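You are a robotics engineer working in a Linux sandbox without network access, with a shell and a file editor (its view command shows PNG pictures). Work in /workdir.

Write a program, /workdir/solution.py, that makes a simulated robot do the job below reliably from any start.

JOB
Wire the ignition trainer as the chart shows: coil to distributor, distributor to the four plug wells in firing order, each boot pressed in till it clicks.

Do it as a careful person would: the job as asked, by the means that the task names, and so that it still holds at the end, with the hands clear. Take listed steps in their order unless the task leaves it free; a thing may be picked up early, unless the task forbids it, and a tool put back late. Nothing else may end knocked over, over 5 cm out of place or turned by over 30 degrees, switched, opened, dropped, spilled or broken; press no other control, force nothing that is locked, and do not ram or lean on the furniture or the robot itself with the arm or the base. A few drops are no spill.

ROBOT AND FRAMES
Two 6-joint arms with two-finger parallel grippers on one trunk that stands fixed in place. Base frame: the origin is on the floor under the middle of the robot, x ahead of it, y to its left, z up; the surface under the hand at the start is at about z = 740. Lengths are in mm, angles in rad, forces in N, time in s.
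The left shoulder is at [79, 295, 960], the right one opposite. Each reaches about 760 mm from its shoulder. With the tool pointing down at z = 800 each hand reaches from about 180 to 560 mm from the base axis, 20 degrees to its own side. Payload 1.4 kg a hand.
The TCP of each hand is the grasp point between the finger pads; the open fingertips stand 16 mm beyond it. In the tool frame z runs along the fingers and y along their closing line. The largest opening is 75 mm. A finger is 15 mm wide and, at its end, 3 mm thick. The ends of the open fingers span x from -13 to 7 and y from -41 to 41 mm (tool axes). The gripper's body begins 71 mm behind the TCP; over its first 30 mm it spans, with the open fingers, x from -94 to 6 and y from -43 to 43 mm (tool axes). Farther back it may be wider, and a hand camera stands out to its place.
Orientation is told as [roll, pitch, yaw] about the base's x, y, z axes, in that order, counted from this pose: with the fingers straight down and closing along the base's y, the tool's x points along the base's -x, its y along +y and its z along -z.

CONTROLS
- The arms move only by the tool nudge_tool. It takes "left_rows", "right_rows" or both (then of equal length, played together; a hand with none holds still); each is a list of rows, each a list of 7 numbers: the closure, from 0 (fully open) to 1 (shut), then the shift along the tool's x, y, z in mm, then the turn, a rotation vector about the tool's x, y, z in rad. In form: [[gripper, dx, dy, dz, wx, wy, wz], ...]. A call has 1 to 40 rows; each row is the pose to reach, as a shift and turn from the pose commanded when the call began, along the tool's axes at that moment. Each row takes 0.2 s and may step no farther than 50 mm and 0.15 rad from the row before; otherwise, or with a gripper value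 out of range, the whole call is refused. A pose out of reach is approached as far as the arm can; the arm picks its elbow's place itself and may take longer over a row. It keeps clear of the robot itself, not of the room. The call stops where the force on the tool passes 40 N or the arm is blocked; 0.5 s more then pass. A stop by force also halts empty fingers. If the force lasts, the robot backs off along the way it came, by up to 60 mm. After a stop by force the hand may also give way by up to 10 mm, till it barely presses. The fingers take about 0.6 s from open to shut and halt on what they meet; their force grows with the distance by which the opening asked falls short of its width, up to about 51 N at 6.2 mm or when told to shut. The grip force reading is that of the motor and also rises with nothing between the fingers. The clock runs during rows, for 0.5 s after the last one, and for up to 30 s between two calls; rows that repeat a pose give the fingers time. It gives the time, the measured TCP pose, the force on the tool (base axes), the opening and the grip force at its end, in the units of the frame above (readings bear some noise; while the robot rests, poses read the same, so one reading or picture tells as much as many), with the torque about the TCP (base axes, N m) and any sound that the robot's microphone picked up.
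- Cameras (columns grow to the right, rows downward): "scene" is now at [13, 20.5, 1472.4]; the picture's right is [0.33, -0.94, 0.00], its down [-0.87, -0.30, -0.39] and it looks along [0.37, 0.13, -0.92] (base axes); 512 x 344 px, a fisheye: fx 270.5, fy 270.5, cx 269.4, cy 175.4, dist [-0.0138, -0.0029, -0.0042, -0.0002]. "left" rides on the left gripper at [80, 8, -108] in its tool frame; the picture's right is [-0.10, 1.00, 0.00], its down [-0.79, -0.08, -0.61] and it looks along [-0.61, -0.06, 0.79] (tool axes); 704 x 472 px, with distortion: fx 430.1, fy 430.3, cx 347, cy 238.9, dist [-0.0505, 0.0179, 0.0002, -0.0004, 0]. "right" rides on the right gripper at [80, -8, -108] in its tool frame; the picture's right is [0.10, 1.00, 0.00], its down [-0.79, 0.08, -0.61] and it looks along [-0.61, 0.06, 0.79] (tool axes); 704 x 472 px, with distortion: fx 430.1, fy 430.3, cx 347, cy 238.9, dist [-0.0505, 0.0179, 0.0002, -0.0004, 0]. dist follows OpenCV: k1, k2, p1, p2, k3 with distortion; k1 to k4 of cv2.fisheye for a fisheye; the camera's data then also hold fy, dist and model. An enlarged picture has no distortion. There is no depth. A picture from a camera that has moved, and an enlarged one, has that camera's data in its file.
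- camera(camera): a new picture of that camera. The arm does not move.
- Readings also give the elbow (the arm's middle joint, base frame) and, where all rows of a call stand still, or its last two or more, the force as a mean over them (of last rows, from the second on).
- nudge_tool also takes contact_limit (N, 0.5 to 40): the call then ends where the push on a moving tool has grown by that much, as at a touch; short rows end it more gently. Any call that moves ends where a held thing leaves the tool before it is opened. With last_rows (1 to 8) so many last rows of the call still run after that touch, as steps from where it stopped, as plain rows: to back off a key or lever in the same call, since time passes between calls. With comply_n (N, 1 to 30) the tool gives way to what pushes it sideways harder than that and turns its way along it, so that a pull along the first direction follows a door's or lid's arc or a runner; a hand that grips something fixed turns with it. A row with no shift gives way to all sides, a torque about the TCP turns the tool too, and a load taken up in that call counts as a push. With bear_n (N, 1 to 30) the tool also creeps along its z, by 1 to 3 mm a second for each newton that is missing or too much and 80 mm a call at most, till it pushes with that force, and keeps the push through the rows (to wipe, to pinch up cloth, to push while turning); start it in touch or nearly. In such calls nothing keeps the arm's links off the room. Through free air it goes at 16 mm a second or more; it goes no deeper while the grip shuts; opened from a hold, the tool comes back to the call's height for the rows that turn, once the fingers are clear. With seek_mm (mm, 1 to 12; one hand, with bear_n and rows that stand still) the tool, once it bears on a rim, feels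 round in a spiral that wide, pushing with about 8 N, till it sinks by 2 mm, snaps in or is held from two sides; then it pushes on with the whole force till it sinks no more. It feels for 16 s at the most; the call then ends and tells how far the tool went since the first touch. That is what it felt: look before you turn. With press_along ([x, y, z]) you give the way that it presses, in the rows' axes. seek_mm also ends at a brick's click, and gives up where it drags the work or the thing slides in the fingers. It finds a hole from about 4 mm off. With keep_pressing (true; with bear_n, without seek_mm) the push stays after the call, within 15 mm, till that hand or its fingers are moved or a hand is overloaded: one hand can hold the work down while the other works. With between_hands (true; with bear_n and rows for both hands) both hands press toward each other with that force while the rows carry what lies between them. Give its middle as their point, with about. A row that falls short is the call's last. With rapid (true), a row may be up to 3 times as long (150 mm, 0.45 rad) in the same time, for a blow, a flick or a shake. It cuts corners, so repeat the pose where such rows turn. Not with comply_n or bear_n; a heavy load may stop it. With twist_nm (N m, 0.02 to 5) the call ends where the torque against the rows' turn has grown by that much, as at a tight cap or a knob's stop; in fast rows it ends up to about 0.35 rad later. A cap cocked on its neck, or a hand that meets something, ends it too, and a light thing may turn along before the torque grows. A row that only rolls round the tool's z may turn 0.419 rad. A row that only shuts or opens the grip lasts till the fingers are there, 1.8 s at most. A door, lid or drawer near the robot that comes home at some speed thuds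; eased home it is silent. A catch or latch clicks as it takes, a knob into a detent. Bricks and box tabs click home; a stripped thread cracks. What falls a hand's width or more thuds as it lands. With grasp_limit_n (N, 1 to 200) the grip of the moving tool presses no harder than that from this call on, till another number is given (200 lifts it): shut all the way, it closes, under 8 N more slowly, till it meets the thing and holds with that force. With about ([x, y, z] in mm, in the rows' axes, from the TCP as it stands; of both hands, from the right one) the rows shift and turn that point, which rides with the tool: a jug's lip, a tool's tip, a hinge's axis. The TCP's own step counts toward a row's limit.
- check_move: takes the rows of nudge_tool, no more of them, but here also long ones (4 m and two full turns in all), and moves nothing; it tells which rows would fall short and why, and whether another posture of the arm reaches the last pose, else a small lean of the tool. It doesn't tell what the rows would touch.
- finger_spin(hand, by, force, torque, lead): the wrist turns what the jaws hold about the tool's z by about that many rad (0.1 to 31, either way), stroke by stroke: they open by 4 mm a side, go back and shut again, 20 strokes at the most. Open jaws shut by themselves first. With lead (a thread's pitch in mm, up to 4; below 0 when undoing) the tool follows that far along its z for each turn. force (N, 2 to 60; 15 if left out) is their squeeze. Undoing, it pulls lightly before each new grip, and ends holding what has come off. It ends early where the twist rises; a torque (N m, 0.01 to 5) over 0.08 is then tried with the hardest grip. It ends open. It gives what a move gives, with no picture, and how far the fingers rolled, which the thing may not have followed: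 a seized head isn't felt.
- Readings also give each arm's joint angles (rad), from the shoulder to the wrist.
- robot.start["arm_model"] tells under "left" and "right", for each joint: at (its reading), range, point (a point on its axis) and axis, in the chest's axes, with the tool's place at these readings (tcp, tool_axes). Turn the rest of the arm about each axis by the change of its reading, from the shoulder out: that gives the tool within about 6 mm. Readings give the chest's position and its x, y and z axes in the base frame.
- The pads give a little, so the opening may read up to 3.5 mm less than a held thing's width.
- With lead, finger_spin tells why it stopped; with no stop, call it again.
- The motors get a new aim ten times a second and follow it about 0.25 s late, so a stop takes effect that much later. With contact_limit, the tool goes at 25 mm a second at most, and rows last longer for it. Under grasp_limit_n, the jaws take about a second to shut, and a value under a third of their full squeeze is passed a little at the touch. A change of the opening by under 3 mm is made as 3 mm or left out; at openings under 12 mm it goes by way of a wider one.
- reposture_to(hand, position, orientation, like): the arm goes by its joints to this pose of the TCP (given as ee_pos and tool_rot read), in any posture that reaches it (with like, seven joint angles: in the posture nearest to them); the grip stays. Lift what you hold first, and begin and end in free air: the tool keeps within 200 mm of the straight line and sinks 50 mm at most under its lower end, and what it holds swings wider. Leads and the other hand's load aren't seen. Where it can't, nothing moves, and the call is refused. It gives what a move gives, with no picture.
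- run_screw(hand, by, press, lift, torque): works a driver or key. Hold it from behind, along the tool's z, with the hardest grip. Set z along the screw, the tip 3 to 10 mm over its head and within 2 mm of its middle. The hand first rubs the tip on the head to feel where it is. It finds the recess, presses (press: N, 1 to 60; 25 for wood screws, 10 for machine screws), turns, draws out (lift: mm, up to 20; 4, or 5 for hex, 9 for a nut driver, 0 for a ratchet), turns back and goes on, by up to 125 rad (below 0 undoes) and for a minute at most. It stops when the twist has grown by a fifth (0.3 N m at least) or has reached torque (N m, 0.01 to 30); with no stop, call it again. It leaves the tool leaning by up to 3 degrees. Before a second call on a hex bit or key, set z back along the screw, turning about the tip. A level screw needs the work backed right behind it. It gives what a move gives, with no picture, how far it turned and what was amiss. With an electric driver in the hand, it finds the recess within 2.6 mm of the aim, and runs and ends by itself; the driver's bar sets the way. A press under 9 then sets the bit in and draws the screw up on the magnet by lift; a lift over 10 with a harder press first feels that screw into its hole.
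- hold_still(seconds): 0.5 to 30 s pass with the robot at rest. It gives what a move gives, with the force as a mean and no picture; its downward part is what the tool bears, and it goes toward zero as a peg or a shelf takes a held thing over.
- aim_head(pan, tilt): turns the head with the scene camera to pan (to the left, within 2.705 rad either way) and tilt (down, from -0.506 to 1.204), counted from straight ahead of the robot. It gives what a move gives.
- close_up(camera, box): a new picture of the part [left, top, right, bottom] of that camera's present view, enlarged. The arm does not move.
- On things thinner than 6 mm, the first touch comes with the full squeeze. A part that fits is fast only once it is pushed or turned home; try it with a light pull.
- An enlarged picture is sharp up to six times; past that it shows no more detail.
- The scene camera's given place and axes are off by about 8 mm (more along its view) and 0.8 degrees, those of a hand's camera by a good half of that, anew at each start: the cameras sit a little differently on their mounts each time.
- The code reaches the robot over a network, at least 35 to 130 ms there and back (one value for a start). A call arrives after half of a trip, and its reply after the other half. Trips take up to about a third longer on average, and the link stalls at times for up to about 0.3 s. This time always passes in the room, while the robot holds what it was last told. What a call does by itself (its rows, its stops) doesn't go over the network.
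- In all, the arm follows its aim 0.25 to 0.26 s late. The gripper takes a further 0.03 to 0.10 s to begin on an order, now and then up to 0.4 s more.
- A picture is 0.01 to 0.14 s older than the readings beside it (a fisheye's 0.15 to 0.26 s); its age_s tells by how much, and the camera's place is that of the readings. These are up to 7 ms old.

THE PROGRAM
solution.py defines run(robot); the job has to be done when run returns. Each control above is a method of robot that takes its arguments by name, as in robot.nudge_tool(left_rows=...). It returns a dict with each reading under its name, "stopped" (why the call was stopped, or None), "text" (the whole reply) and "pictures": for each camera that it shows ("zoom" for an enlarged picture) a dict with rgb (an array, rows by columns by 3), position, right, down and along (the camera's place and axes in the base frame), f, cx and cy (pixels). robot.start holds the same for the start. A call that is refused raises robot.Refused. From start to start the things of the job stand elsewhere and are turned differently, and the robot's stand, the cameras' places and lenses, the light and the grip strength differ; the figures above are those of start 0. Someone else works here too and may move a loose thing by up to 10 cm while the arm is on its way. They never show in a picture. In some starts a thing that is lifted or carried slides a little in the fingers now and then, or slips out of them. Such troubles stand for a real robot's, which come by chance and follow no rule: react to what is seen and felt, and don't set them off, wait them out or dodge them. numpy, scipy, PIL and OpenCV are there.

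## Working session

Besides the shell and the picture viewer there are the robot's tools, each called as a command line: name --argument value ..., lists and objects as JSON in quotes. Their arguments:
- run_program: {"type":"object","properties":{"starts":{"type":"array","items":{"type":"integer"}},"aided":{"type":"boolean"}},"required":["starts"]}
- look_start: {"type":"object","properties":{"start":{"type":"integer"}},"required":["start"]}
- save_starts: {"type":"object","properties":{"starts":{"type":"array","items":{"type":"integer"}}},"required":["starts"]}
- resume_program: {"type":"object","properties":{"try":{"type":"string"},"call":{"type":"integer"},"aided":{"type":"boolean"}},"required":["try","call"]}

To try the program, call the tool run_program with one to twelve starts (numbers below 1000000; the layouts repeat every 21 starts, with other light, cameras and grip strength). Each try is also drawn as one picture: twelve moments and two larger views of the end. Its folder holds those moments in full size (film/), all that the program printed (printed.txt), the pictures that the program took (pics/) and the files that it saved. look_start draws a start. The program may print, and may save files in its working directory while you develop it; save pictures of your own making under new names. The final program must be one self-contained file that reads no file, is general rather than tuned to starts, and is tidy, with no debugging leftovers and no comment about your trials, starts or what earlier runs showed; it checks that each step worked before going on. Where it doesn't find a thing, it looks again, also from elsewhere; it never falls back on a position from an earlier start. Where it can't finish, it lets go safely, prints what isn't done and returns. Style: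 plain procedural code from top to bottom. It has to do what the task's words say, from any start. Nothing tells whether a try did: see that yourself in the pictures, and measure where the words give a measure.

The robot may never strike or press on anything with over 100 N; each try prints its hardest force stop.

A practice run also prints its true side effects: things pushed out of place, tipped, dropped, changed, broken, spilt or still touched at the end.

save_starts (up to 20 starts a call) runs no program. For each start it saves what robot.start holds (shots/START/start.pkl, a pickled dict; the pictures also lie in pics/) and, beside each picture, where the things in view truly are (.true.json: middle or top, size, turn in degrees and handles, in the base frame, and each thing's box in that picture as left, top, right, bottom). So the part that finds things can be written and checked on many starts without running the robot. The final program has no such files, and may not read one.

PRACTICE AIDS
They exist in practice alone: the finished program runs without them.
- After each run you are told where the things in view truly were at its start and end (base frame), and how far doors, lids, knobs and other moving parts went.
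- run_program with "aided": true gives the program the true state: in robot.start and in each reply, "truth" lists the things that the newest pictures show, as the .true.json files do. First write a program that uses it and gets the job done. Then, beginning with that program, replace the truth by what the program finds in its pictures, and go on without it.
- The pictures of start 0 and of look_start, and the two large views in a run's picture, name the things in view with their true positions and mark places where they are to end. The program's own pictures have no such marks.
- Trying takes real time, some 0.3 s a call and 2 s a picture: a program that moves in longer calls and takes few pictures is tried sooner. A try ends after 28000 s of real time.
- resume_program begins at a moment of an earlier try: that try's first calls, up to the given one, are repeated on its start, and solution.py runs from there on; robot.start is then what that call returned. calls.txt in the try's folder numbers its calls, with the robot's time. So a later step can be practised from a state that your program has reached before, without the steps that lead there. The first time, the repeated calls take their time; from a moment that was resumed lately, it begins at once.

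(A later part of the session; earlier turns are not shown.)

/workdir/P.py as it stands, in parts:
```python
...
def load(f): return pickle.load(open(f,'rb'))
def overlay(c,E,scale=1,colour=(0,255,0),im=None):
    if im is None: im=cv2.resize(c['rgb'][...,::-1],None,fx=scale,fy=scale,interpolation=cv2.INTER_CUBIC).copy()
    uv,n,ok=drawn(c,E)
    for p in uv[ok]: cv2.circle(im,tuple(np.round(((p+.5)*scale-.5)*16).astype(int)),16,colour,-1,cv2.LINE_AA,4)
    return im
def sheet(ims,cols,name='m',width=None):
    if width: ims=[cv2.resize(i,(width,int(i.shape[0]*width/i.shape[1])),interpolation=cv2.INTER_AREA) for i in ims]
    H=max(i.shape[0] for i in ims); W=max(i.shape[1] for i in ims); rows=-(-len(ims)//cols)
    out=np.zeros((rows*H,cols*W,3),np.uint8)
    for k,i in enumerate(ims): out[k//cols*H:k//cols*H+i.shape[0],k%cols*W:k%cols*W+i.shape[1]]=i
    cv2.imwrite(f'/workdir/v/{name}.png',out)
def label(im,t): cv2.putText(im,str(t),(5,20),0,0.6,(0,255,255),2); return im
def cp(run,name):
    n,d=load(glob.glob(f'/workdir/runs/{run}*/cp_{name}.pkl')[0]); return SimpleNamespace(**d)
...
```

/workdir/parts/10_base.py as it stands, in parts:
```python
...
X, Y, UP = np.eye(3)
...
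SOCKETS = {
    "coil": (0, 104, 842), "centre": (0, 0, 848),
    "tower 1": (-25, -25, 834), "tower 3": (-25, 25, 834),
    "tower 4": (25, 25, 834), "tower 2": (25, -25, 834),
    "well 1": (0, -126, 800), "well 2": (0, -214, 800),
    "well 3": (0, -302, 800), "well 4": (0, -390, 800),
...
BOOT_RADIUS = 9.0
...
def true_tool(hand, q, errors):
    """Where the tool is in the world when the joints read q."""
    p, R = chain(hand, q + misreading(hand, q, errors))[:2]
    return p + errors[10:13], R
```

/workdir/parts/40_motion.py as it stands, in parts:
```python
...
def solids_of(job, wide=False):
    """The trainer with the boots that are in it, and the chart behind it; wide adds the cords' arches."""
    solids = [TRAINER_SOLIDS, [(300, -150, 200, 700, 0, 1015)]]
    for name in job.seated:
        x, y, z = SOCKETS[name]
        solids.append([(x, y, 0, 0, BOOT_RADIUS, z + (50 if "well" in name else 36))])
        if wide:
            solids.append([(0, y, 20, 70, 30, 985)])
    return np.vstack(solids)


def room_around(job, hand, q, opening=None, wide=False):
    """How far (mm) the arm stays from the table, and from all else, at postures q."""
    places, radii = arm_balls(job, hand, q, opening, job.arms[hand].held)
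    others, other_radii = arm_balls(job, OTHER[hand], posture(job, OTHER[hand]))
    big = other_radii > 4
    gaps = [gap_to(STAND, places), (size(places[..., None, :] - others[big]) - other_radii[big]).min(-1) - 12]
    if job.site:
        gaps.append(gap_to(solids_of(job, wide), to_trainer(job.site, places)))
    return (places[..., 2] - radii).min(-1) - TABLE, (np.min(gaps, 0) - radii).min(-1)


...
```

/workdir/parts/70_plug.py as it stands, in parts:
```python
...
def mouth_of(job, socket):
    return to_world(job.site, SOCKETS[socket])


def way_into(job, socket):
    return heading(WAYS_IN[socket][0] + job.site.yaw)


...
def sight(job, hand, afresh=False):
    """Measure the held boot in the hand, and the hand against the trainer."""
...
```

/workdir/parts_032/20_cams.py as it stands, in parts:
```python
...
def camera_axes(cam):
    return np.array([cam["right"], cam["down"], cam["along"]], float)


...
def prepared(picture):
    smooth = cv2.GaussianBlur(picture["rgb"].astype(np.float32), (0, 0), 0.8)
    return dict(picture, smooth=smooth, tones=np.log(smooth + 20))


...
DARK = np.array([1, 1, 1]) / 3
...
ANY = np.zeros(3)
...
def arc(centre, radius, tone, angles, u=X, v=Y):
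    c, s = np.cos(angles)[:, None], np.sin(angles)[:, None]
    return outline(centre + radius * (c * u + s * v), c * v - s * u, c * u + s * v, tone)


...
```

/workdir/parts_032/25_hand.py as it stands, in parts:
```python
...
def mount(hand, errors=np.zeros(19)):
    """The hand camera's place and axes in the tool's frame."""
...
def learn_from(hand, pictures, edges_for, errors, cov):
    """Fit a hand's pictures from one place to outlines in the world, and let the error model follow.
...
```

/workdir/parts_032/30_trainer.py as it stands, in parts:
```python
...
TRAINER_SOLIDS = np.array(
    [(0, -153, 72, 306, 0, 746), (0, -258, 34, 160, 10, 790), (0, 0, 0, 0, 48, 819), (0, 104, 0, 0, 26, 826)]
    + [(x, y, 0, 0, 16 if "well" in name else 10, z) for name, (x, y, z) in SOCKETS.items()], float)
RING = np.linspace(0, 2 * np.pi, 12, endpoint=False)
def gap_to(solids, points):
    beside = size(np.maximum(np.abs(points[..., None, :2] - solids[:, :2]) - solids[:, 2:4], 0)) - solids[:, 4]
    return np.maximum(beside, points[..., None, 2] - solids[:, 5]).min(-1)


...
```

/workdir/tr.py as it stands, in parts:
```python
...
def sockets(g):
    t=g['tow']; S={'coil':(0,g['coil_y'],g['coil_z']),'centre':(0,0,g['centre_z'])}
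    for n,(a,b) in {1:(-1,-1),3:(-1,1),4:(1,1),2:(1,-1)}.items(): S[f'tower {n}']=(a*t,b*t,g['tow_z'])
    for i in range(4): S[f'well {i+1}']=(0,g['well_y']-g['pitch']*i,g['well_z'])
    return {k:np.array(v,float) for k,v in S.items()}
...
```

View /workdir/v/m.png

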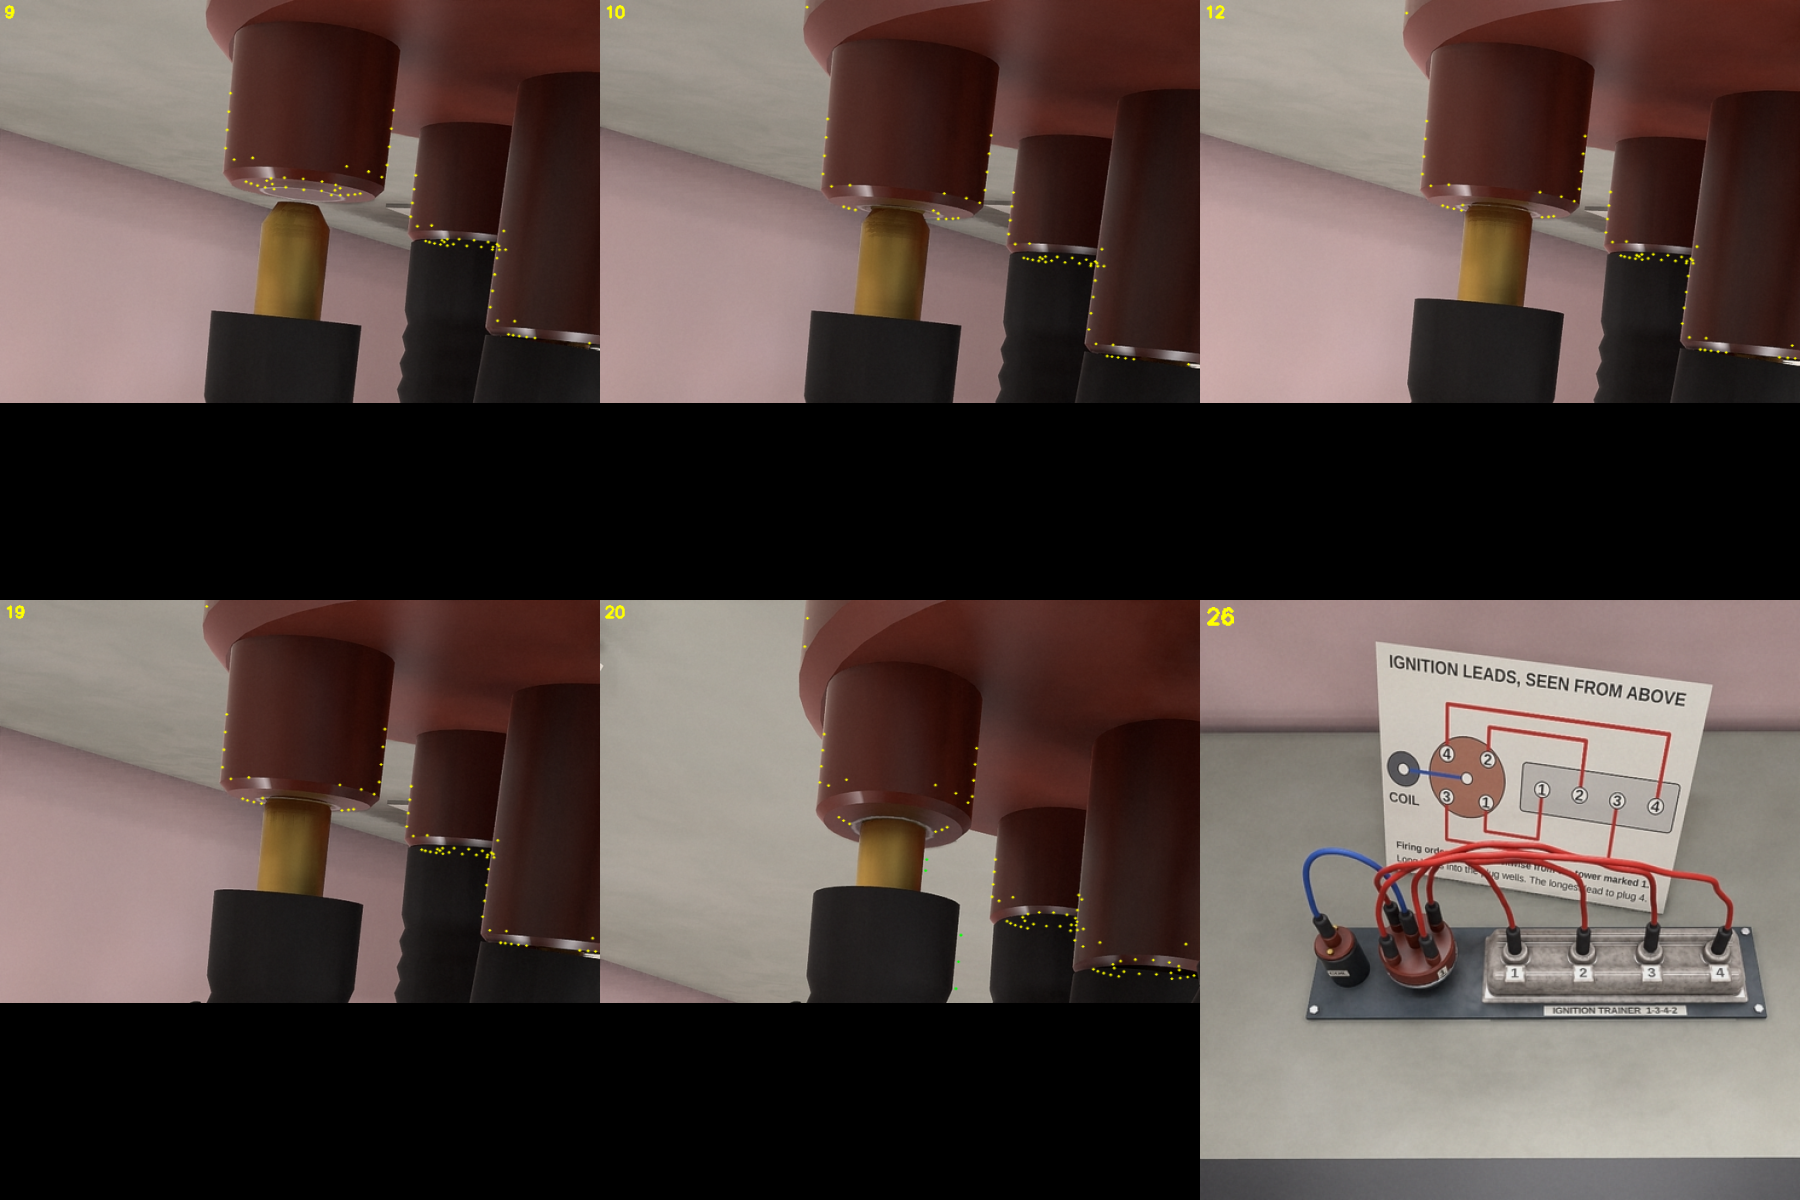

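```bash
cd /workdir; cat parts/20_cams* parts/35_boots*
```

```text
# ---------------------------------------------------------------- cameras and outlines

def camera_axes(cam):
    return np.array([cam["right"], cam["down"], cam["along"]], float)


def placed(cam, position, axes):
    return dict(cam, position=position, right=axes[0], down=axes[1], along=axes[2])


def nudged_camera(cam, change):
    """The camera after a shift (the first three values) and a turn about its own place."""
    return placed(cam, cam["position"] + change[:3], camera_axes(cam) @ turn(change[3:6]).T)


def project(cam, points):
    local = (np.asarray(points, float) - cam["position"]) @ camera_axes(cam).T
    flat = local[..., :2] / np.maximum(local[..., 2:], 1.0)
    r2 = np.sum(flat ** 2, -1, keepdims=True)
    k = cam.get("dist")
    if cam.get("model") == "fisheye":
        angle = np.arctan(np.sqrt(r2 + 1e-12))
        flat = flat * angle * np.polyval([*k[::-1], 1], angle ** 2) / np.sqrt(r2 + 1e-12)
    elif k is not None:
        r2, skew = np.minimum(r2, 2.0), np.array([k[3], k[2]])
        radial = np.polyval([k[4], k[1], k[0], 1], r2)
        flat = flat * (radial + 2 * flat @ skew[:, None]) + r2 * skew
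    return flat * (cam["f"], cam.get("fy", cam["f"])) + (cam["cx"], cam["cy"])


def ray(cam, pixels):
    pixels = np.asarray(pixels, float)
    K = np.array([[cam["f"], 0, cam["cx"]], [0, cam.get("fy", cam["f"]), cam["cy"]], [0, 0, 1]])
    undo = cv2.fisheye.undistortPoints if cam.get("model") == "fisheye" else cv2.undistortPoints
    flat = undo(pixels.reshape(-1, 1, 2), K, np.array(cam.get("dist", [0] * 4), float))
    local = np.c_[flat.reshape(-1, 2), np.ones(len(flat))]
    return unit(local @ camera_axes(cam)).reshape(*pixels.shape[:-1], 3)


def at_height(cam, pixels, z):
    d = ray(cam, pixels)
    return cam["position"] + d * (z - cam["position"][2]) / d[..., 2:]


def in_view(cam, pixels, rim=4):
    height, width = cam["rgb"].shape[:2]
    return np.all((pixels > rim) & (pixels < (width - 1 - rim, height - 1 - rim)), -1)


def prepared(picture):
    smooth = cv2.GaussianBlur(picture["rgb"].astype(np.float32), (0, 0), 0.8)
    return dict(picture, smooth=smooth, tones=np.log(smooth + 20))


def sample(image, pixels):
    grid = pixels.astype(np.float32).reshape(len(pixels), -1, 2)
    values = cv2.remap(image, grid, None, cv2.INTER_LINEAR, borderMode=cv2.BORDER_REPLICATE)
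    return values.reshape(*pixels.shape[:-1], *image.shape[2:])


# An outline is an array of samples: place, direction along the edge, outward direction, and the
# way in which the colour's logarithm changes outward (all zero: any change).
DARK = np.array([1, 1, 1]) / 3
RED = np.array([-1, 0.5, 0.5])
BRASS = np.array([-0.4, -0.6, 1])
ANY = np.zeros(3)


def outline(places, along, outward, tone):
    return np.stack(np.broadcast_arrays(places, along, outward, tone), 1)


def arc(centre, radius, tone, angles, u=X, v=Y):
    c, s = np.cos(angles)[:, None], np.sin(angles)[:, None]
    return outline(centre + radius * (c * u + s * v), c * v - s * u, c * u + s * v, tone)


def line(a, b, outward, tone, count):
    a, b = np.array(a, float), np.array(b, float)
    return outline(a + (b - a) * (np.arange(count)[:, None] + 0.5) / count, unit(b - a), outward, tone)


def flanks(eye, a, b, radius, tone, count):
    """The two sides of a cylinder from a to b, as seen from the eye."""
    axis = unit(b - a)
    toward = across(eye - a, axis)
    lean = radius / max((eye - a) @ toward, 2 * radius)
    sides = [lean * toward + s * np.sqrt(1 - lean ** 2) * np.cross(axis, toward) for s in (1, -1)]
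    return np.concatenate([line(a + radius * n, b + radius * n, n, tone, count) for n in sides])


def drawn(cam, edges):
    """An outline's pixels, its outward normals there, and which samples can be seen."""
    pixels, ahead, beside = project(cam, [edges[:, 0], edges[:, 0] + 0.2 * edges[:, 1],
                                          edges[:, 0] + 0.2 * edges[:, 2]])
    normals = unit((ahead - pixels)[:, ::-1] * (1, -1))
    normals *= np.where(np.sum(normals * (beside - pixels), -1) < 0, -1, 1)[:, None]
    seen = in_view(cam, pixels) & ((edges[:, 0] - cam["position"]) @ cam["along"] > 20)
    if "hidden" in cam:
        seen &= sample(cam["hidden"], pixels[:, None])[:, 0] == 0
    return pixels, normals, seen


def contrast(cam, pixels, step, tone):
    change = sample(cam["tones"], pixels + step) - sample(cam["tones"], pixels - step)
    return np.where(tone.any(-1), np.sum(change * tone, -1), 0.6 * size(change))


def snap(cam, edges, reach):
    """For each sample the best edge within reach (px): its pixel, its normal and a weight."""
    pixels, normals, seen = drawn(cam, edges)
    n, rows = normals[:, None], np.arange(len(edges))
    steps = np.arange(-reach - 0.5, reach + 0.6, 0.5)
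    found = contrast(cam, pixels[:, None] + steps[:, None] * n, n, edges[:, None, 3])
    inner = found[:, 1:-1]
    peaks = (inner >= found[:, 2:]) & (inner > found[:, :-2])
    merit = peaks * np.sqrt(np.clip(inner, 0, 0.6)) * np.exp(-0.5 * (steps[1:-1] / reach) ** 2)
    best = merit.argmax(1)
    pixels = pixels + steps[best + 1, None] * normals
    # The edge proper lies where the colour is half way between those of its two sides.
    for _ in range(2):
        colours = sample(cam["smooth"], pixels[:, None] + np.linspace(-2, 2, 9)[:, None] * n)
        jump = colours[:, -1:] - colours[:, :1]
        share = np.sum((colours - colours[:, :1]) * jump, -1) / (np.sum(jump ** 2, -1) + 1e-6)
        offset = 2.25 - 0.5 * np.clip(share, 0, 1).sum(1)
        pixels = pixels + np.clip(offset, -0.7, 0.7)[:, None] * normals
    return pixels, normals, seen * peaks[rows, best] * np.clip((inner[rows, best] - 0.04) / 0.1, 0, 1)


def search(views_of, prior, cov, count=6000):
    """The values, of the many that the prior allows, at which the outlines suit their pictures best.

    views_of(values) lists pairs of a camera and an outline. Gives the values and their merit."""
    root, dice, parts = np.linalg.cholesky(cov), np.random.default_rng(0), []
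    nudged = [views_of(prior + 0.05 * column) for column in root.T]
    for k, (cam, edges) in enumerate(views_of(prior)):
        pixels, normals, seen = drawn(cam, edges)
        seen = np.flatnonzero(seen)[::1 + seen.sum() // 160]
        slopes = np.array([(project(v[k][0], v[k][1][seen, 0]) - pixels[seen]) / 0.05 for v in nudged])
        if len(seen):
            parts.append((cam, pixels[seen, None], normals[seen, None], edges[seen, None, 3], slopes))
    if not parts:
        return prior, 0.0
    slopes = np.concatenate([part[4] for part in parts], 1)
    motion = np.einsum("inc,jnc->ij", slopes, slopes) / slopes.shape[1]
    step = max(np.sqrt(np.trace(motion)) / 6, 2.0)
    draws = 1.2 * dice.standard_normal((count, len(prior)))
    while True:
        merit = np.concatenate([
            np.clip(contrast(cam, pixels + np.einsum("di,inc->ndc", draws, slope), step * normals, tone)
                    / 0.25, -1, 1) for cam, pixels, normals, tone, slope in parts]).mean(0)
        merit -= 0.006 * np.sum(draws ** 2, 1)
        best = draws[np.argsort(-merit)[:40]]
        if step < 1.6:
            return prior + root @ best[0], merit.max()
        spread = np.linalg.cholesky(np.linalg.inv(2 * np.eye(len(prior)) + 2 * motion / step ** 2))
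        draws = (best[:, None] + dice.standard_normal((40, 30, len(prior))) @ spread.T)
        draws, step = np.vstack([best, *draws]), step / 1.5


def support(views, within=1.2):
    """The share of the visible samples that lie on a fitting edge of their picture."""
    hits = total = 0
    for cam, edges in views:
        pixels, _, seen = drawn(cam, edges)
        found, _, weight = snap(cam, edges, 2 * within)
        hits += np.sum(weight * (size(found - pixels) < within))
        total += seen.sum()
    return hits / max(total, 12)


def adjust(views_of, prior, cov, start=None, reaches=(8, 5, 3, 2, 2), noise=0.6):
    """Fit values to pictures: the values, their covariance and the support that they find."""
    x = np.array(prior if start is None else start, float)
    belief, deltas = np.linalg.inv(cov), 0.01 * np.sqrt(np.diag(cov))

    def pixels_at(values):
        return np.concatenate([project(cam, edges[:, 0]) for cam, edges in views_of(values)])

    for reach in reaches:
        found, normals, weight = (np.concatenate(part) for part in
                                  zip(*[snap(cam, edges, reach) for cam, edges in views_of(x)]))
        pixels = pixels_at(x)
        miss = np.sum((found - pixels) * normals, -1)
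        J = np.stack([np.sum((pixels_at(x + d) - pixels) * normals, -1) for d in np.diag(deltas)], 1)
        J, step = J / deltas, np.zeros(len(x))
        for scale in np.linspace(reach, max(noise, reach / 4), 6):
            w = weight / (1 + ((miss - J @ step) / scale) ** 2) ** 2 / max(noise, reach / 3) ** 2
            information = belief + J.T @ (w[:, None] * J)
            step = np.linalg.solve(information, J.T @ (w * miss) + belief @ (prior - x))
        x = x + step
    return x, np.linalg.inv(information), support(views_of(x), 2 * noise)



# ---------------------------------------------------------------- boots in pictures

def ramp(values, low, high):
    return np.clip((values - low) / (high - low), 0, 1).astype(np.float32)


def tinted(cam, cast=0.0):
    """The picture with maps of its light, and of how much each pixel looks like cord, brass or rubber."""
    r, g, b = np.moveaxis(cam["tones"] - cast, -1, 0)
    red, blue = ramp(r - g, 0.55, 0.85), ramp(b - r, 0.4, 0.7)
    brass = ramp(g - b, 0.1, 0.25) * ramp(r - b, 0.25, 0.45) * (1 - red)
    light = np.max([r, g, b], 0).astype(np.float32)
    level = np.percentile(light, 65)
    return dict(cam, red=red, blue=blue, brass=brass, light=light,
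                rubber=ramp(level - light, 0.3, 0.55) * (1 - red) * (1 - blue))


def new_boot(kind, colour, tip, axis):
    """A boot; its axis runs from its back, where the cord enters, to its tip."""
    return SimpleNamespace(kind=kind, colour=colour, tip=tip, axis=axis, back=tip - BOOTS[kind][2] * axis)


def boot_merit(cams, boots):
    """How much the pictures look like each of many boots, from 0 to 1."""
    def look(name, alongs, asides=(0,)):
        along, aside = np.array(list(itertools.product(alongs, asides)), float).T[:, :, None]
        places = boots.back[:, None] + along * boots.axis[:, None] + aside * side[:, None]
        return sample(cam[name], project(cam, places))

    nose, radius, length = BOOTS[boots.kind]
    body, snout = np.linspace(3, length - nose - 3, 4), length - nose + np.array([0.3, 0.7]) * nose
    merit = 1.0
    for cam in cams:
        side = unit(np.cross(boots.axis, boots.back - cam["position"]))
        cord = np.sort(look(boots.colour, (-9, -13, -18, -23), (-1.5, 1.5)), 1)[:, 3:].mean(1)
        dark = np.c_[look("rubber", body, (-7, 0, 7)), look("rubber", (-3.5,), (-2, 2))].mean(1)
        front = look("brass" if boots.kind == "short" else "rubber", snout, (2 - radius, radius - 2)).mean(1)
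        level = np.median(look("light", body, (-4, 4)), 1)[:, None]
        around = np.c_[look("light", body, (-11, 11)), look("light", snout, (-radius - 3, radius + 3)),
                       look("light", (length + 3,), (-2, 2)), look("light", (-5,), (-8, 8))]
        around = ramp(around - level, 0.1, 0.5).mean(1)
        merit = merit * (0.05 + 0.95 * cord) * dark ** 2 * (0.1 + 0.9 * front) * (0.2 + 0.8 * around)
    return merit ** (1 / len(cams))


def boot_outline(boot, eye, shown=99.0):
    """A boot's edges as seen from the eye, as far back as it is shown behind its nose."""
    def face(back, r, tone, angles, outward):
        centre = tip - back * axis
        edges = arc(centre, r, tone, np.array(angles), side, toward * np.sign((centre - eye) @ outward))
        edges[:, 2] = outward
        return edges

    nose, radius, length = BOOTS[boot.kind]
    tip, axis, tone = boot.tip, boot.axis, BRASS if boot.kind == "short" else DARK
    toward = across(eye - tip, axis)
    side, corners = np.cross(axis, toward), np.r_[0.3:1.0:3j, np.pi - 1.0:np.pi - 0.3:3j]
    parts = [flanks(eye, tip - 3.5 * axis, tip - (nose - 1.5) * axis, radius, tone, 6),
             flanks(eye, tip - (nose + 1) * axis, tip - min(length - 3, nose + shown) * axis, 8.95, DARK, 8),
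             face(0, radius - 1.7, tone, np.r_[0.8:2.34:4j], axis), face(nose, 8.9, DARK, corners, axis)]
    if boot.kind == "short":
        shoulder = tip - nose * axis
        root = radius if (eye - shoulder) @ axis > 0 else 8.9
        parts.append(arc(shoulder, root, DARK, np.arccos(np.linspace(-2.5, 2.5, 4) / root), side, toward))
        parts[-1][:, 2] = axis
    if shown > length:
        parts += [face(length, 7.5, DARK, corners[[1, 4]], -axis),
                  flanks(eye, tip - (length + 8) * axis, tip - (length + 13) * axis, 4, ANY, 2)]
    return np.concatenate(parts)


def moved_boot(boot, values):
    """The boot, or as many as there are values, after a shift of its middle and a small turn about it."""
    half, axis = BOOTS[boot.kind][2] / 2, unit(boot.axis + np.cross(values[..., 3:], boot.axis))
    return new_boot(boot.kind, boot.colour, boot.tip + values[..., :3] + half * (axis - boot.axis), axis)


def fit_boot(cams, boot, spread):
    """Fit a boot to pictures, given the spread of its shift and turn. Its merit tells how well that went."""
    def views_of(values):
        return [(cam, boot_outline(moved_boot(boot, values), cam["position"])) for cam in cams]

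    dice, best = np.random.default_rng(0), np.zeros((30, 6))
    for scale in (1.0, 0.5, 0.3, 0.15):
        draws = np.vstack([best, *(best + scale * dice.standard_normal((60, 30, 6)))])
        merit = boot_merit(cams, moved_boot(boot, draws * spread)) - 0.004 * np.sum(draws ** 2, 1)
        best = draws[np.argsort(-merit)[:30]]
    reach = np.clip(1.6 * cams[0]["f"] / ((boot.tip - cams[0]["position"]) @ cams[0]["along"]), 2, 6)
    values, _, fit = adjust(views_of, np.zeros(6), np.diag(spread) ** 2, best[0] * spread, (reach, reach, 2, 2), 0.8)
    boot = moved_boot(boot, values)
    boot.merit = np.sqrt(max(merit.max(), 0) * fit)
    return boot


def fit_held(cams, boot, narrowed, spread):
    """Fit a held boot, which the fingers have narrowed by about that share, to pictures in the tool's frame.

    spread is that of its shift along itself, across the fingers and out of them, of its pitch and
    its lean, and of the narrowing."""
    def moved(values):
        return moved_boot(boot, np.r_[values[:3] @ axes, values[3:5] @ axes[1:]])

    def views_of(values):
        edges = boot_outline(moved(values), cams[0]["position"], 9)
        edges[:, 0, 1] -= (edges[:, 0, 1] - moved(values).tip[1]) * (narrowed + values[5])
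        return [(cam, edges) for cam in cams]

    axes, cov, fits = np.array([boot.axis, Y, np.cross(boot.axis, Y)]), np.diag(spread) ** 2, []
    for pitch in (-spread[3], 0.0, spread[3]):
        start = search(views_of, np.r_[0, 0, 0, pitch, 0, 0], cov * np.diag([1, 1, 1, 0.1, 1, 1]), 3000)[0]
        values = adjust(views_of, np.zeros(6), cov, start, (6, 4, 3, 2), 0.7)[0]
        fits.append((np.mean([support(views_of(values), within) for within in (0.5, 1.0, 1.5)]), values))
    merit, values = max(fits, key=lambda fit: fit[0] - 0.01 * np.sum((fit[1] / spread) ** 2))
    boot = moved(values)
    boot.merit, boot.narrowed = merit, narrowed + values[5]
    return boot
```

```bash
cd /workdir; cat parts/30_trainer* parts/50_setup* parts/55_look*; cat P.py
```

```text
# ---------------------------------------------------------------- the trainer

# Solids are upright blocks with round corners: middle (x, y), half sizes, corner radius and top.
TRAINER_SOLIDS = np.array(
    [(0, -153, 72, 306, 0, 746), (0, -258, 34, 160, 10, 790), (0, 0, 0, 0, 48, 819), (0, 104, 0, 0, 26, 826)]
    + [(x, y, 0, 0, 16 if "well" in name else 10, z) for name, (x, y, z) in SOCKETS.items()], float)
RING = np.linspace(0, 2 * np.pi, 12, endpoint=False)


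def gap_to(solids, points):
    beside = size(np.maximum(np.abs(points[..., None, :2] - solids[:, :2]) - solids[:, 2:4], 0)) - solids[:, 4]
    return np.maximum(beside, points[..., None, 2] - solids[:, 5]).min(-1)


def to_world(site, points):
    return np.asarray(points, float) @ site.axes.T + site.origin


def to_trainer(site, points):
    return (points - site.origin) @ site.axes


def trainer_outline(site, eye, solids=TRAINER_SOLIDS):
    """The trainer's edges that can be seen from the eye, in the world."""
    eye, parts = to_trainer(site, eye), []
    blocks = ((PLATE, TABLE, DARK, (50, 30, 14, 14)),  # the plate, its name tag and the cover's flange
              ((-69.2, -54.9, -353.1, -162.9, 746), 746, -DARK, (12, 12, 5, 5)),
              ((-50.2, 50.2, -434.9, -80.7, 753), 746, -DARK, (20, 0, 8, 8)))
    for (near, far, right, left, top), foot, tone, counts in blocks:
        sides = (((near, right), (near, left), -X), ((far, right), (far, left), X),
                 ((near, right), (far, right), -Y), ((near, left), (far, left), Y))
        for (a, b, outward), count in zip(sides, counts):
            z = foot if (eye[:2] - a) @ outward[:2] > 0 else top
            parts.append(line((*a, z), (*b, z), outward, tone, count))
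    parts += [arc(np.array([-61, y, 749.3]), 5.3, -DARK, RING[::2]) for y in (143.2, -449.2)]
    for name, mouth in SOCKETS.items():
        bore, rim, wall = {"well": (5.9, 13.5, 15.6), "coil": (4.3, 8.1, 10.3)}.get(name[:4], (4.3, 7.3, 9.4))
        mouth = np.array(mouth, float)
        sight = unit(eye - mouth)
        parts.append(flanks(eye, mouth - 2 * UP, mouth - 10 * UP, wall, ANY, 4))
        if sight[2] > 0.08:
            parts.append(arc(mouth, bore, DARK, RING))
        if sight[2] < 0.4:
            angles = np.arctan2(sight[1], sight[0]) + np.r_[-1.2:-0.5:5j, 0.5:1.2:5j]
            rims = arc(mouth, rim, ANY, angles + np.pi * (sight[2] > 0))
            if "well" not in name:
                rims = np.concatenate([rims, arc(mouth - 1.2 * UP, wall, ANY, angles[::2])])
            rims[:, 2] = UP
            parts.append(rims)
    skirt = arc(790.1 * UP, 47.7, RED, np.arctan2(eye[1], eye[0]) + np.linspace(-1.2, 1.2, 14))
    skirt[:, 2] = -UP
    edges = np.concatenate(parts + [skirt, flanks(eye, 792 * UP, 814 * UP, 47.7, RED, 6),
                                    flanks(eye, 104 * Y + 755 * UP, 104 * Y + 805 * UP, 26.7, DARK, 6)])
    sights = edges[:, :1] + unit(eye - edges[:, :1]) * np.geomspace(3, 160, 20)[:, None]
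    edges = edges[(gap_to(solids, sights) > -1.5).all(1)]
    edges[:, :3] = edges[:, :3] @ site.axes.T
    edges[:, 0] += site.origin
    return edges


def spot_trainer(cam):
    """The trainer's rough place and yaw: a dark plate with a red cap, on a light table."""
    tones = cam["tones"]
    light, red = tones.mean(2), np.clip(-tones @ RED, 0, 0.4).astype(np.float32)
    near, far, right, left, top = PLATE
    ys = np.linspace(right + 15, left - 15, 16)
    plate = ([(near + 7, y, top) for y in ys if not -330 < y < -180]
             + [(near + 25, y, top) for y in (60, 100, 140, -70)] + [(x, right + 8, top) for x in (-40, 0, 40)])
    around = ([(near - 10, y, TABLE) for y in ys] + [(-30, y, 790) for y in np.linspace(-100, -420, 8)]
              + [(x, y, TABLE) for x in (-50, -20) for y in (left + 12, right - 12)])
    cap = [(x, y, 822) for x in (-35, -10, 10, 35) for y in (-12, 12)] + [(0, y, 824) for y in (-38, 38, 86, 122)]
    grid = np.stack(np.meshgrid(np.arange(330, 680, 5.0), np.arange(-150, 450, 5.0), [0]), -1).reshape(-1, 1, 3)
    found = []
    for yaw in np.linspace(-0.3, 0.3, 21):
        dark, bright, capped = (sample(image, project(cam, grid + points @ about(UP, yaw).T)).mean(1)
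                                for image, points in ((light, plate), (light, around), (red, cap)))
        merit = bright - dark + 2 * capped
        found.append((merit.max(), *grid[merit.argmax(), 0, :2], yaw))
    return np.array(max(found)[1:])


def site_at(values):
    return SimpleNamespace(origin=np.r_[values[:2], 0], yaw=values[2], axes=about(UP, values[2]))


def fit_trainer(cams, rough):
    """The trainer's place and yaw with the scene camera's error, and the support for them."""
    first = site_at(rough)
    edges = trainer_outline(first, cams[0]["position"])

    def views_of(values):
        moved, shifted = site_at(values), edges.copy()
        shifted[:, 0] = to_world(moved, to_trainer(first, edges[:, 0]))
        return [(nudged_camera(cam, values[3:]), shifted) for cam in cams]

    prior = np.r_[rough, np.zeros(6)]
    start = search(views_of, prior, np.diag([12, 12, 0.025, 3, 3, 8, 0.005, 0.005, 0.005]) ** 2)[0]
    values, _, fit = adjust(views_of, prior, np.diag([50, 50, 0.1, 5, 5, 8, 0.008, 0.008, 0.008]) ** 2, start)
    return values, fit


# ---------------------------------------------------------------- getting to know the place

def find_trainer(job):
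    for pan, tilt in ((0, 1.1), (0.2, 1.0), (-0.2, 1.15)):
        job.reply = job.robot.aim_head(pan=pan, tilt=tilt)
        send(job, {"left": np.array([job.arms["left"].aim])})
        rough = spot_trainer(scene_picture(job))
        cams = [scene_picture(job, to_world(site_at(rough), (0, y, 800))) for y in (30, -160, -350)]
        values, fit = fit_trainer(cams, rough)
        log("trainer", values, fit, keep=cams)
        if fit > 0.4:
            job.site, job.scene_error = site_at(values), values[3:]
            return
    raise Trouble("the trainer was not found")


# Views for each arm's calibration: the point looked at (trainer's frame), the tool's azimuth
# and tilt, and the distance.
CALIBRATION_VIEWS = {
    "left": (((0, -30, 800), -0.3, 0.3, 340), ((0, 20, 820), 0.5, 0.7, 260), ((0, 20, 820), -1.2, 0.5, 250),
             ((0, -40, 820), -0.5, 0.85, 230), ((-20, 60, 790), 1.3, 0.15, 270)),
    "right": (((0, -300, 790), 0.2, 0.3, 340), ((0, -370, 790), -0.5, 0.6, 250), ((0, -330, 790), 1.3, 0.4, 260),
              ((0, -60, 810), 0.8, 0.8, 250), ((-20, -380, 780), -1.3, 0.15, 270)),
}


def calibrate(job, hand):
    """Tie the arm's readings to the world by looking at the trainer from several postures."""
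    arm, good, mounted = job.arms[hand], 0, False
    for point, azimuth, tilt, distance in CALIBRATION_VIEWS[hand]:
        R = tool_axes(azimuth + job.site.yaw, tilt)
        places = (to_world(job.site, point) - R @ mount(hand, arm.errors)[0]
                  - np.arange(distance, distance + 200, 20)[:, None] * (R @ unit([-0.38, 0, 0.92])))
        q, room = reach(job, hand, places, R[None])
        usable = (room > 0.08) & (np.minimum(*room_around(job, hand, q)) > 45)
        if not usable.any():
            log("no view", hand, point)
            continue
        travel(job, hand, places[usable.argmax()], R)
        picture = hand_picture(job, hand)
        if not mounted:
            errors, cov, fit = find_mount(hand, picture, opening_of(job, hand), arm.errors, arm.cov)
            mounted = fit > 0.75
            log("mount", hand, errors[13:16], fit)
            if not mounted:
                continue
            arm.errors, arm.cov = errors, cov
            picture = hand_picture(job, hand)
        cam, errors, cov, fit = learn_from(hand, [picture], lambda eye: trainer_outline(job.site, eye),
                                           arm.errors, arm.cov)
        log("view", hand, fit, cam["position"] - hand_camera(hand, picture, arm.errors)["position"], keep=cam)
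        if fit > 0.45:
            arm.errors, arm.cov, good = errors, cov, good + 1
    if good < 2:
        raise Trouble(f"the {hand} arm could not be calibrated")


def new_job(robot):
    return SimpleNamespace(robot=robot, reply=robot.start, arms={hand: new_arm(robot.start, hand) for hand in SIDE},
                           site=None, scene=None, scene_error=np.zeros(6), seated=set(), clicked=False, tried=[], moved=set(),
                           in_hand=None, sound=False)


# ---------------------------------------------------------------- finding the leads

FLAT_FROM, FLAT_SIZE = np.array([110.0, 400, TABLE + BOOT_RADIUS]), (392, 1100)  # far left corner; rows, columns


def flat_view(site, cams):
    """Pictures of the scene camera joined into one that looks straight down, a pixel to the mm."""
    eye, (rows, columns) = cams[0]["position"], FLAT_SIZE
    down, right, f = (FLAT_FROM - to_trainer(site, eye)) * (1, 1, -1)
    view = placed({"f": f, "cx": right, "cy": down}, eye, -site.axes.T[[1, 0, 2]])
    points = at_height(view, np.stack(np.meshgrid(np.arange(columns), np.arange(rows)), -1), FLAT_FROM[2])
    rgb, best = np.zeros((rows, columns, 3), np.float32), np.zeros((rows, columns))
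    for cam in cams:
        pixels = project(cam, points)
        inside = np.minimum(pixels, np.subtract(cam["rgb"].shape[1::-1], 1) - pixels).min(-1)
        rgb = np.where((inside > best)[..., None], sample(cam["rgb"].astype(np.float32), pixels), rgb)
        best = np.maximum(best, inside)
    table = np.median(rgb[200:][best[200:] > 0], 0)
    rgb[best == 0] = table
    cast = np.log(table + 20)
    return tinted(prepared(dict(view, rgb=rgb.astype(np.uint8))), cast - cast.mean())


def resting_places(site, cam, pixels):
    """Where things seen at these pixels are, if they lie on the table or on the trainer."""
    heights = np.arange(860, TABLE + BOOT_RADIUS - 1, -3.0)
    places = at_height(cam, pixels[:, None], heights[:, None])
    lands = gap_to(TRAINER_SOLIDS, to_trainer(site, places - BOOT_RADIUS * UP)) < 0
    lands[:, -1] = True
    return places[np.arange(len(pixels)), lands.argmax(1)]


def cord_ends(cam, colour, reach, step):
    """Pixels of dark rubber that have the cord's colour within reach (px)."""
    near = cv2.dilate(cam[colour], np.ones((2 * reach + 1,) * 2, np.uint8))
    return step * np.argwhere(((near > 0.6) & (cam["rubber"] > 0.6))[::step, ::step])[:, ::-1].astype(float)


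def loose_boots(site, view):
    """The boots that lie about, the surest first."""
    found, ways = [], np.array([heading(angle) for angle in np.linspace(0, 2 * np.pi, 60, endpoint=False)])
    for kind, colour in (("short", "blue"), ("short", "red"), ("long", "red")):
        pixels = cord_ends(view, colour, 8, 2)
        backs = np.repeat(resting_places(site, view, pixels), len(ways), 0)
        axes = np.tile(ways, (len(pixels), 1))
        likely = np.flatnonzero([sample(view[colour], project(view, (back - 10 * ways)[:, None]))[:, 0] > 0.5
                                 for back in backs[::len(ways)]])
        for chunk in np.array_split(likely, 1 + len(likely) // 20000) if len(likely) else ():
            tips = backs[chunk] + BOOTS[kind][2] * axes[chunk]
            merit = boot_merit([view], new_boot(kind, colour, tips, axes[chunk]))
            found += [(m, new_boot(kind, colour, *pose)) for m, *pose in zip(merit, tips, axes[chunk]) if m > 0.25]
    boots, taken = [], np.zeros((1, 1, 3))
    for _, boot in sorted(found, key=lambda entry: -entry[0]):
        if np.mean(size(np.linspace(boot.back, boot.tip, 6) - taken).min(0) < 12) < 0.5:
            boots.append(fit_boot([view], boot, np.array([2, 2, 0.1, 0.01, 0.01, 0.07])))
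            taken = np.vstack([taken, np.linspace(boots[-1].back, boots[-1].tip, 12)[:, None]])
    return boots


def cord_lengths(view, boots):
    """The shortest ways (mm) from each boot to each other, along cords and under other boots."""
    cord = np.maximum(view["red"], view["blue"])[::2, ::2] > 0.5
    way = ndimage.binary_dilation(cord, iterations=2) | (ndimage.binary_dilation(cord, iterations=14)
                                                         & (view["rubber"][::2, ::2] > 0.5))
    index, a = np.arange(cord.size).reshape(cord.shape), np.argwhere(way[2:-2, 2:-2]) + 2
    steps = np.array([(0, 1), (1, 0), (1, 1), (1, -1), (1, 2), (1, -2), (2, 1), (2, -1)])
    a, b = tuple(np.tile(a, (len(steps), 1)).T), tuple((a + steps[:, None]).reshape(-1, 2).T)
    costs = 2 * np.hypot(*np.subtract(a, b)) * np.where(cord[a] & cord[b], 1, 1.2)
    graph = coo_matrix((costs, (index[a], index[b])), (cord.size,) * 2)
    pixels = project(view, [boot.back - 10 * boot.axis for boot in boots]) / 2
    nodes = index[tuple(np.clip(np.round(pixels[:, ::-1]).astype(int), 0, np.subtract(cord.shape, 1)).T)]
    return dijkstra(graph, directed=False, indices=nodes)[:, nodes] / 1.025 + 11


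def boot_for(socket):
    """The kind and the colour of the boot that belongs in a socket."""
    return "long" if "well" in socket else "short", "blue" if socket in ("coil", "centre") else "red"


def sort_out(view, boots, leads):
    """Give each boot its odds of belonging to each of the leads, by the lengths of the cords between.

    A boot is alone if its cord touches no other lead."""
    lengths, choices = cord_lengths(view, boots), []
    for lead in leads:
        first, second = ([k for k, boot in enumerate(boots) if (boot.kind, boot.colour) == boot_for(socket)]
                         for socket in LEADS[lead][1:])
        options = [(boots[a].merit * boots[b].merit / (1 + ((lengths[a, b] - LEADS[lead][0]) / 14) ** 4), a, b)
                   for a in first for b in second if a != b]
        options += [(0.01 * boots[a].merit, a) for a in first + second]
        choices.append(sorted(options, reverse=True)[:9] + [(0.003,)])
    odds, total = np.zeros((len(boots), len(leads))), 0
    for choice in itertools.product(*choices):
        used = [k for option in choice for k in option[1:]]
        if len(set(used)) == len(used):
            weight = np.prod([option[0] for option in choice])
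            total += weight
            for column, option in enumerate(choice):
                odds[list(option[1:]), column] += weight
    for boot, row, ways in zip(boots, odds / total, lengths):
        boot.odds, boot.alone = dict(zip(leads, row)), np.isfinite(ways).sum() == 2


def survey(job, leads):
    """A flat view of the table with the hands out of the way, and the loose boots in it."""
    for hand in SIDE:
        park(job, hand)
    scene_picture(job)
    view = flat_view(job.site, [scene_picture(job, to_world(job.site, (-130, y, 745)), 62)
                                for y in (230, -10, -250, -500)])
    seated = project(view, [mouth_of(job, socket) + up * UP for socket in job.seated for up in (10, 30, 50)] or [-UP])
    boots = [boot for boot in loose_boots(job.site, view)
             if boot.merit > 0.3 and size(seated - project(view, boot.back)).min() > 22]
    if boots:
        sort_out(view, boots, leads)
    log("survey", [f"{b.kind[0]}{b.merit:.1f}:{max(b.odds,key=b.odds.get)[-1]}{max(b.odds.values()):.1f}" for b in boots], keep=view)
    return view, boots
"""dev: load all parts into one namespace"""
import glob,pickle
for _f in sorted(glob.glob('/workdir/parts/[0-9]*.py')): exec(compile(open(_f).read(),_f,'exec'))
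np.set_printoptions(precision=2,suppress=True,linewidth=160)
def surveys():
    out={}
    for f in glob.glob('/workdir/runs/*_start*/survey.pkl'): out[int(f.split('start')[1].split('/')[0])]=f
    return dict(sorted(out.items()))
def load(f): return pickle.load(open(f,'rb'))
def overlay(c,E,scale=1,colour=(0,255,0),im=None):
    if im is None: im=cv2.resize(c['rgb'][...,::-1],None,fx=scale,fy=scale,interpolation=cv2.INTER_CUBIC).copy()
    uv,n,ok=drawn(c,E)
    for p in uv[ok]: cv2.circle(im,tuple(np.round(((p+.5)*scale-.5)*16).astype(int)),16,colour,-1,cv2.LINE_AA,4)
    return im
def sheet(ims,cols,name='m',width=None):
    if width: ims=[cv2.resize(i,(width,int(i.shape[0]*width/i.shape[1])),interpolation=cv2.INTER_AREA) for i in ims]
    H=max(i.shape[0] for i in ims); W=max(i.shape[1] for i in ims); rows=-(-len(ims)//cols)
    out=np.zeros((rows*H,cols*W,3),np.uint8)
    for k,i in enumerate(ims): out[k//cols*H:k//cols*H+i.shape[0],k%cols*W:k%cols*W+i.shape[1]]=i
    cv2.imwrite(f'/workdir/v/{name}.png',out)
def label(im,t): cv2.putText(im,str(t),(5,20),0,0.6,(0,255,255),2); return im
def cp(run,name):
    n,d=load(glob.glob(f'/workdir/runs/{run}*/cp_{name}.pkl')[0]); return SimpleNamespace(**d)
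def log(*a,keep=None): print(*a)
```

```bash
cd /workdir; python - <<'E'
s=open('parts/30_trainer.py').read()
s=s.replace('''def trainer_outline(site, eye, solids=TRAINER_SOLIDS):
    """The trainer's edges that can be seen from the eye, in the world."""''','''def with_boots(seated):
    """The trainer's solids with the boots that are in these sockets."""
    boots = [(x, y, 0, 0, BOOT_RADIUS, z + (50 if "well" in name else 36))
             for name, (x, y, z) in SOCKETS.items() if name in seated]
    return np.vstack([TRAINER_SOLIDS, *boots])


def trainer_outline(site, eye, seated=()):
    """The trainer's edges that can be seen from the eye, in the world."""''')
s=s.replace('''        if sight[2] > 0.08:
            parts.append(arc(mouth, bore, DARK, RING))
        if sight[2] < 0.4:
            angles = np.arctan2(sight[1], sight[0]) + np.r_[-1.2:-0.5:5j, 0.5:1.2:5j]
            rims = arc(mouth, rim, ANY, angles + np.pi * (sight[2] > 0))
            if "well" not in name:
                rims = np.concatenate([rims, arc(mouth - 1.2 * UP, wall, ANY, angles[::2])])
            rims[:, 2] = UP
            parts.append(rims)
''','''        if sight[2] > 0.08 and name not in seated:
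            parts.append(arc(mouth, bore, DARK, RING))
        angles, rims = np.arctan2(sight[1], sight[0]) + np.r_[-1.2:-0.5:5j, 0.5:1.2:5j], []
        if name not in seated:
            rims.append(arc(mouth, rim, ANY, angles + np.pi * (sight[2] > 0)))
        if "well" not in name:
            rims.append(arc(mouth - 1.2 * UP, wall, ANY, angles[::2]))
        for edges in rims if sight[2] < 0.4 else ():
            edges[:, 2] = UP
            parts.append(edges)
''')
s=s.replace("edges = edges[(gap_to(solids, sights) > -1.5).all(1)]","edges = edges[(gap_to(with_boots(seated), sights) > -1.5).all(1)]")
open('parts/30_trainer.py','w').write(s)
s=open('parts/40_motion.py').read()
a=s.index("    solids = [TRAINER_SOLIDS, [(300"); b=s.index("def room_around")
s=s[:a]+'''    arches = [(0, SOCKETS[name][1], 20, 70, 30, 985) for name in job.seated if wide]
    return np.vstack([with_boots(job.seated), (300, -150, 200, 700, 0, 1015), *arches])


'''+s[b:]
open('parts/40_motion.py','w').write(s)
E
cat > s28.py <<'E'
from P import *
job=cp('035','fronttower2'); hand='right'; arm=job.arms[hand]; job.seated=set(job.seated)
mouth=mouth_of(job,'tower 2'); way=way_into(job,'tower 2'); A=np.array([way,np.cross(UP,way),UP])
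ims=[]
for k in (1,3,4,5,6,7,8,9,10,11,12,19,20):
    o=load(f'runs/038_start0/k{k}.pkl'); pic=prepared(o[0])
    row=[]
    for seated in ((),job.seated):
        cam,errors,cov,fit=learn_from(hand,[pic],lambda eye:trainer_outline(job.site,eye,seated),arm.errors,arm.cov)
        place,axes=mount(hand,arm.errors); tip=cam['position']+axes@(np.array([33.2,.4,21.25])-place)@camera_axes(cam)
        p,R=true_tool(hand,pic['joints'],arm.errors); t0=p+R@np.array([33.2,.4,21.25])
        row+= [round(fit,2),A@(tip-mouth),A@(tip-t0)]
    print(k,*row)
    if k in (5,9,10,20): ims.append(label(overlay(cam,trainer_outline(job.site,cam['position'],job.seated),1,(0,255,255)),k))
sheet(ims,2)
E
python s28.py
```

```text
1 0.27 [-3.52  2.04 17.36] [-1.21  1.99  0.85] 0.85 [-5.2   1.64 14.62] [-2.89  1.59 -1.89]
3 0.52 [ 2.2  -0.13 11.35] [-2.66  0.59 -1.68] 0.79 [ 2.19 -0.14 11.35] [-2.68  0.59 -1.67]
4 0.41 [ 3.76 -1.25 10.66] [-2.22 -0.27  0.13] 0.77 [ 3.36 -1.35  9.42] [-2.61 -0.37 -1.11]
5 0.49 [ 2.79 -0.85  9.08] [-2.32 -0.36 -1.18] 0.78 [ 2.57 -0.93  9.12] [-2.54 -0.44 -1.13]
6 0.39 [ 5.64 -0.32  4.65] [-0.84 -0.86  0.37] 0.59 [ 3.92 -0.68  3.01] [-2.56 -1.22 -1.26]
7 0.4 [ 4.13 -0.2   4.76] [-0.9  -0.31  0.21] 0.68 [ 2.43 -0.54  3.92] [-2.6  -0.64 -0.64]
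8 0.41 [ 2.86 -0.38  4.72] [-1.11 -0.46  0.12] 0.69 [ 1.39 -0.68  3.83] [-2.57 -0.75 -0.77]
9 0.39 [ 0.84 -0.1   2.2 ] [-1.02 -0.73  0.35] 0.65 [-0.65 -0.4   1.48] [-2.51 -1.02 -0.38]
10 0.4 [ 2.67  0.06 -0.09] [-0.62 -0.68  0.39] 0.74 [ 0.65 -0.3  -1.76] [-2.64 -1.04 -1.28]
11 0.49 [-0.22 -0.04 -1.47] [-2.6  -1.52 -0.59] 0.78 [-0.15 -0.03 -1.49] [-2.53 -1.5  -0.6 ]
12 0.36 [-0.33  0.27 -1.1 ] [-0.81 -0.51  0.24] 0.7 [-1.81  0.   -1.6 ] [-2.29 -0.78 -0.26]
19 0.38 [-0.13  0.25 -1.18] [-0.47  1.12  0.85] 0.72 [-1.7  -0.02 -1.78] [-2.04  0.84  0.25]
20 0.31 [-4.87  0.25  0.85] [-0.95  0.22  2.24] 0.63 [-6.01  0.08 -3.25] [-2.09  0.04 -1.85]
```

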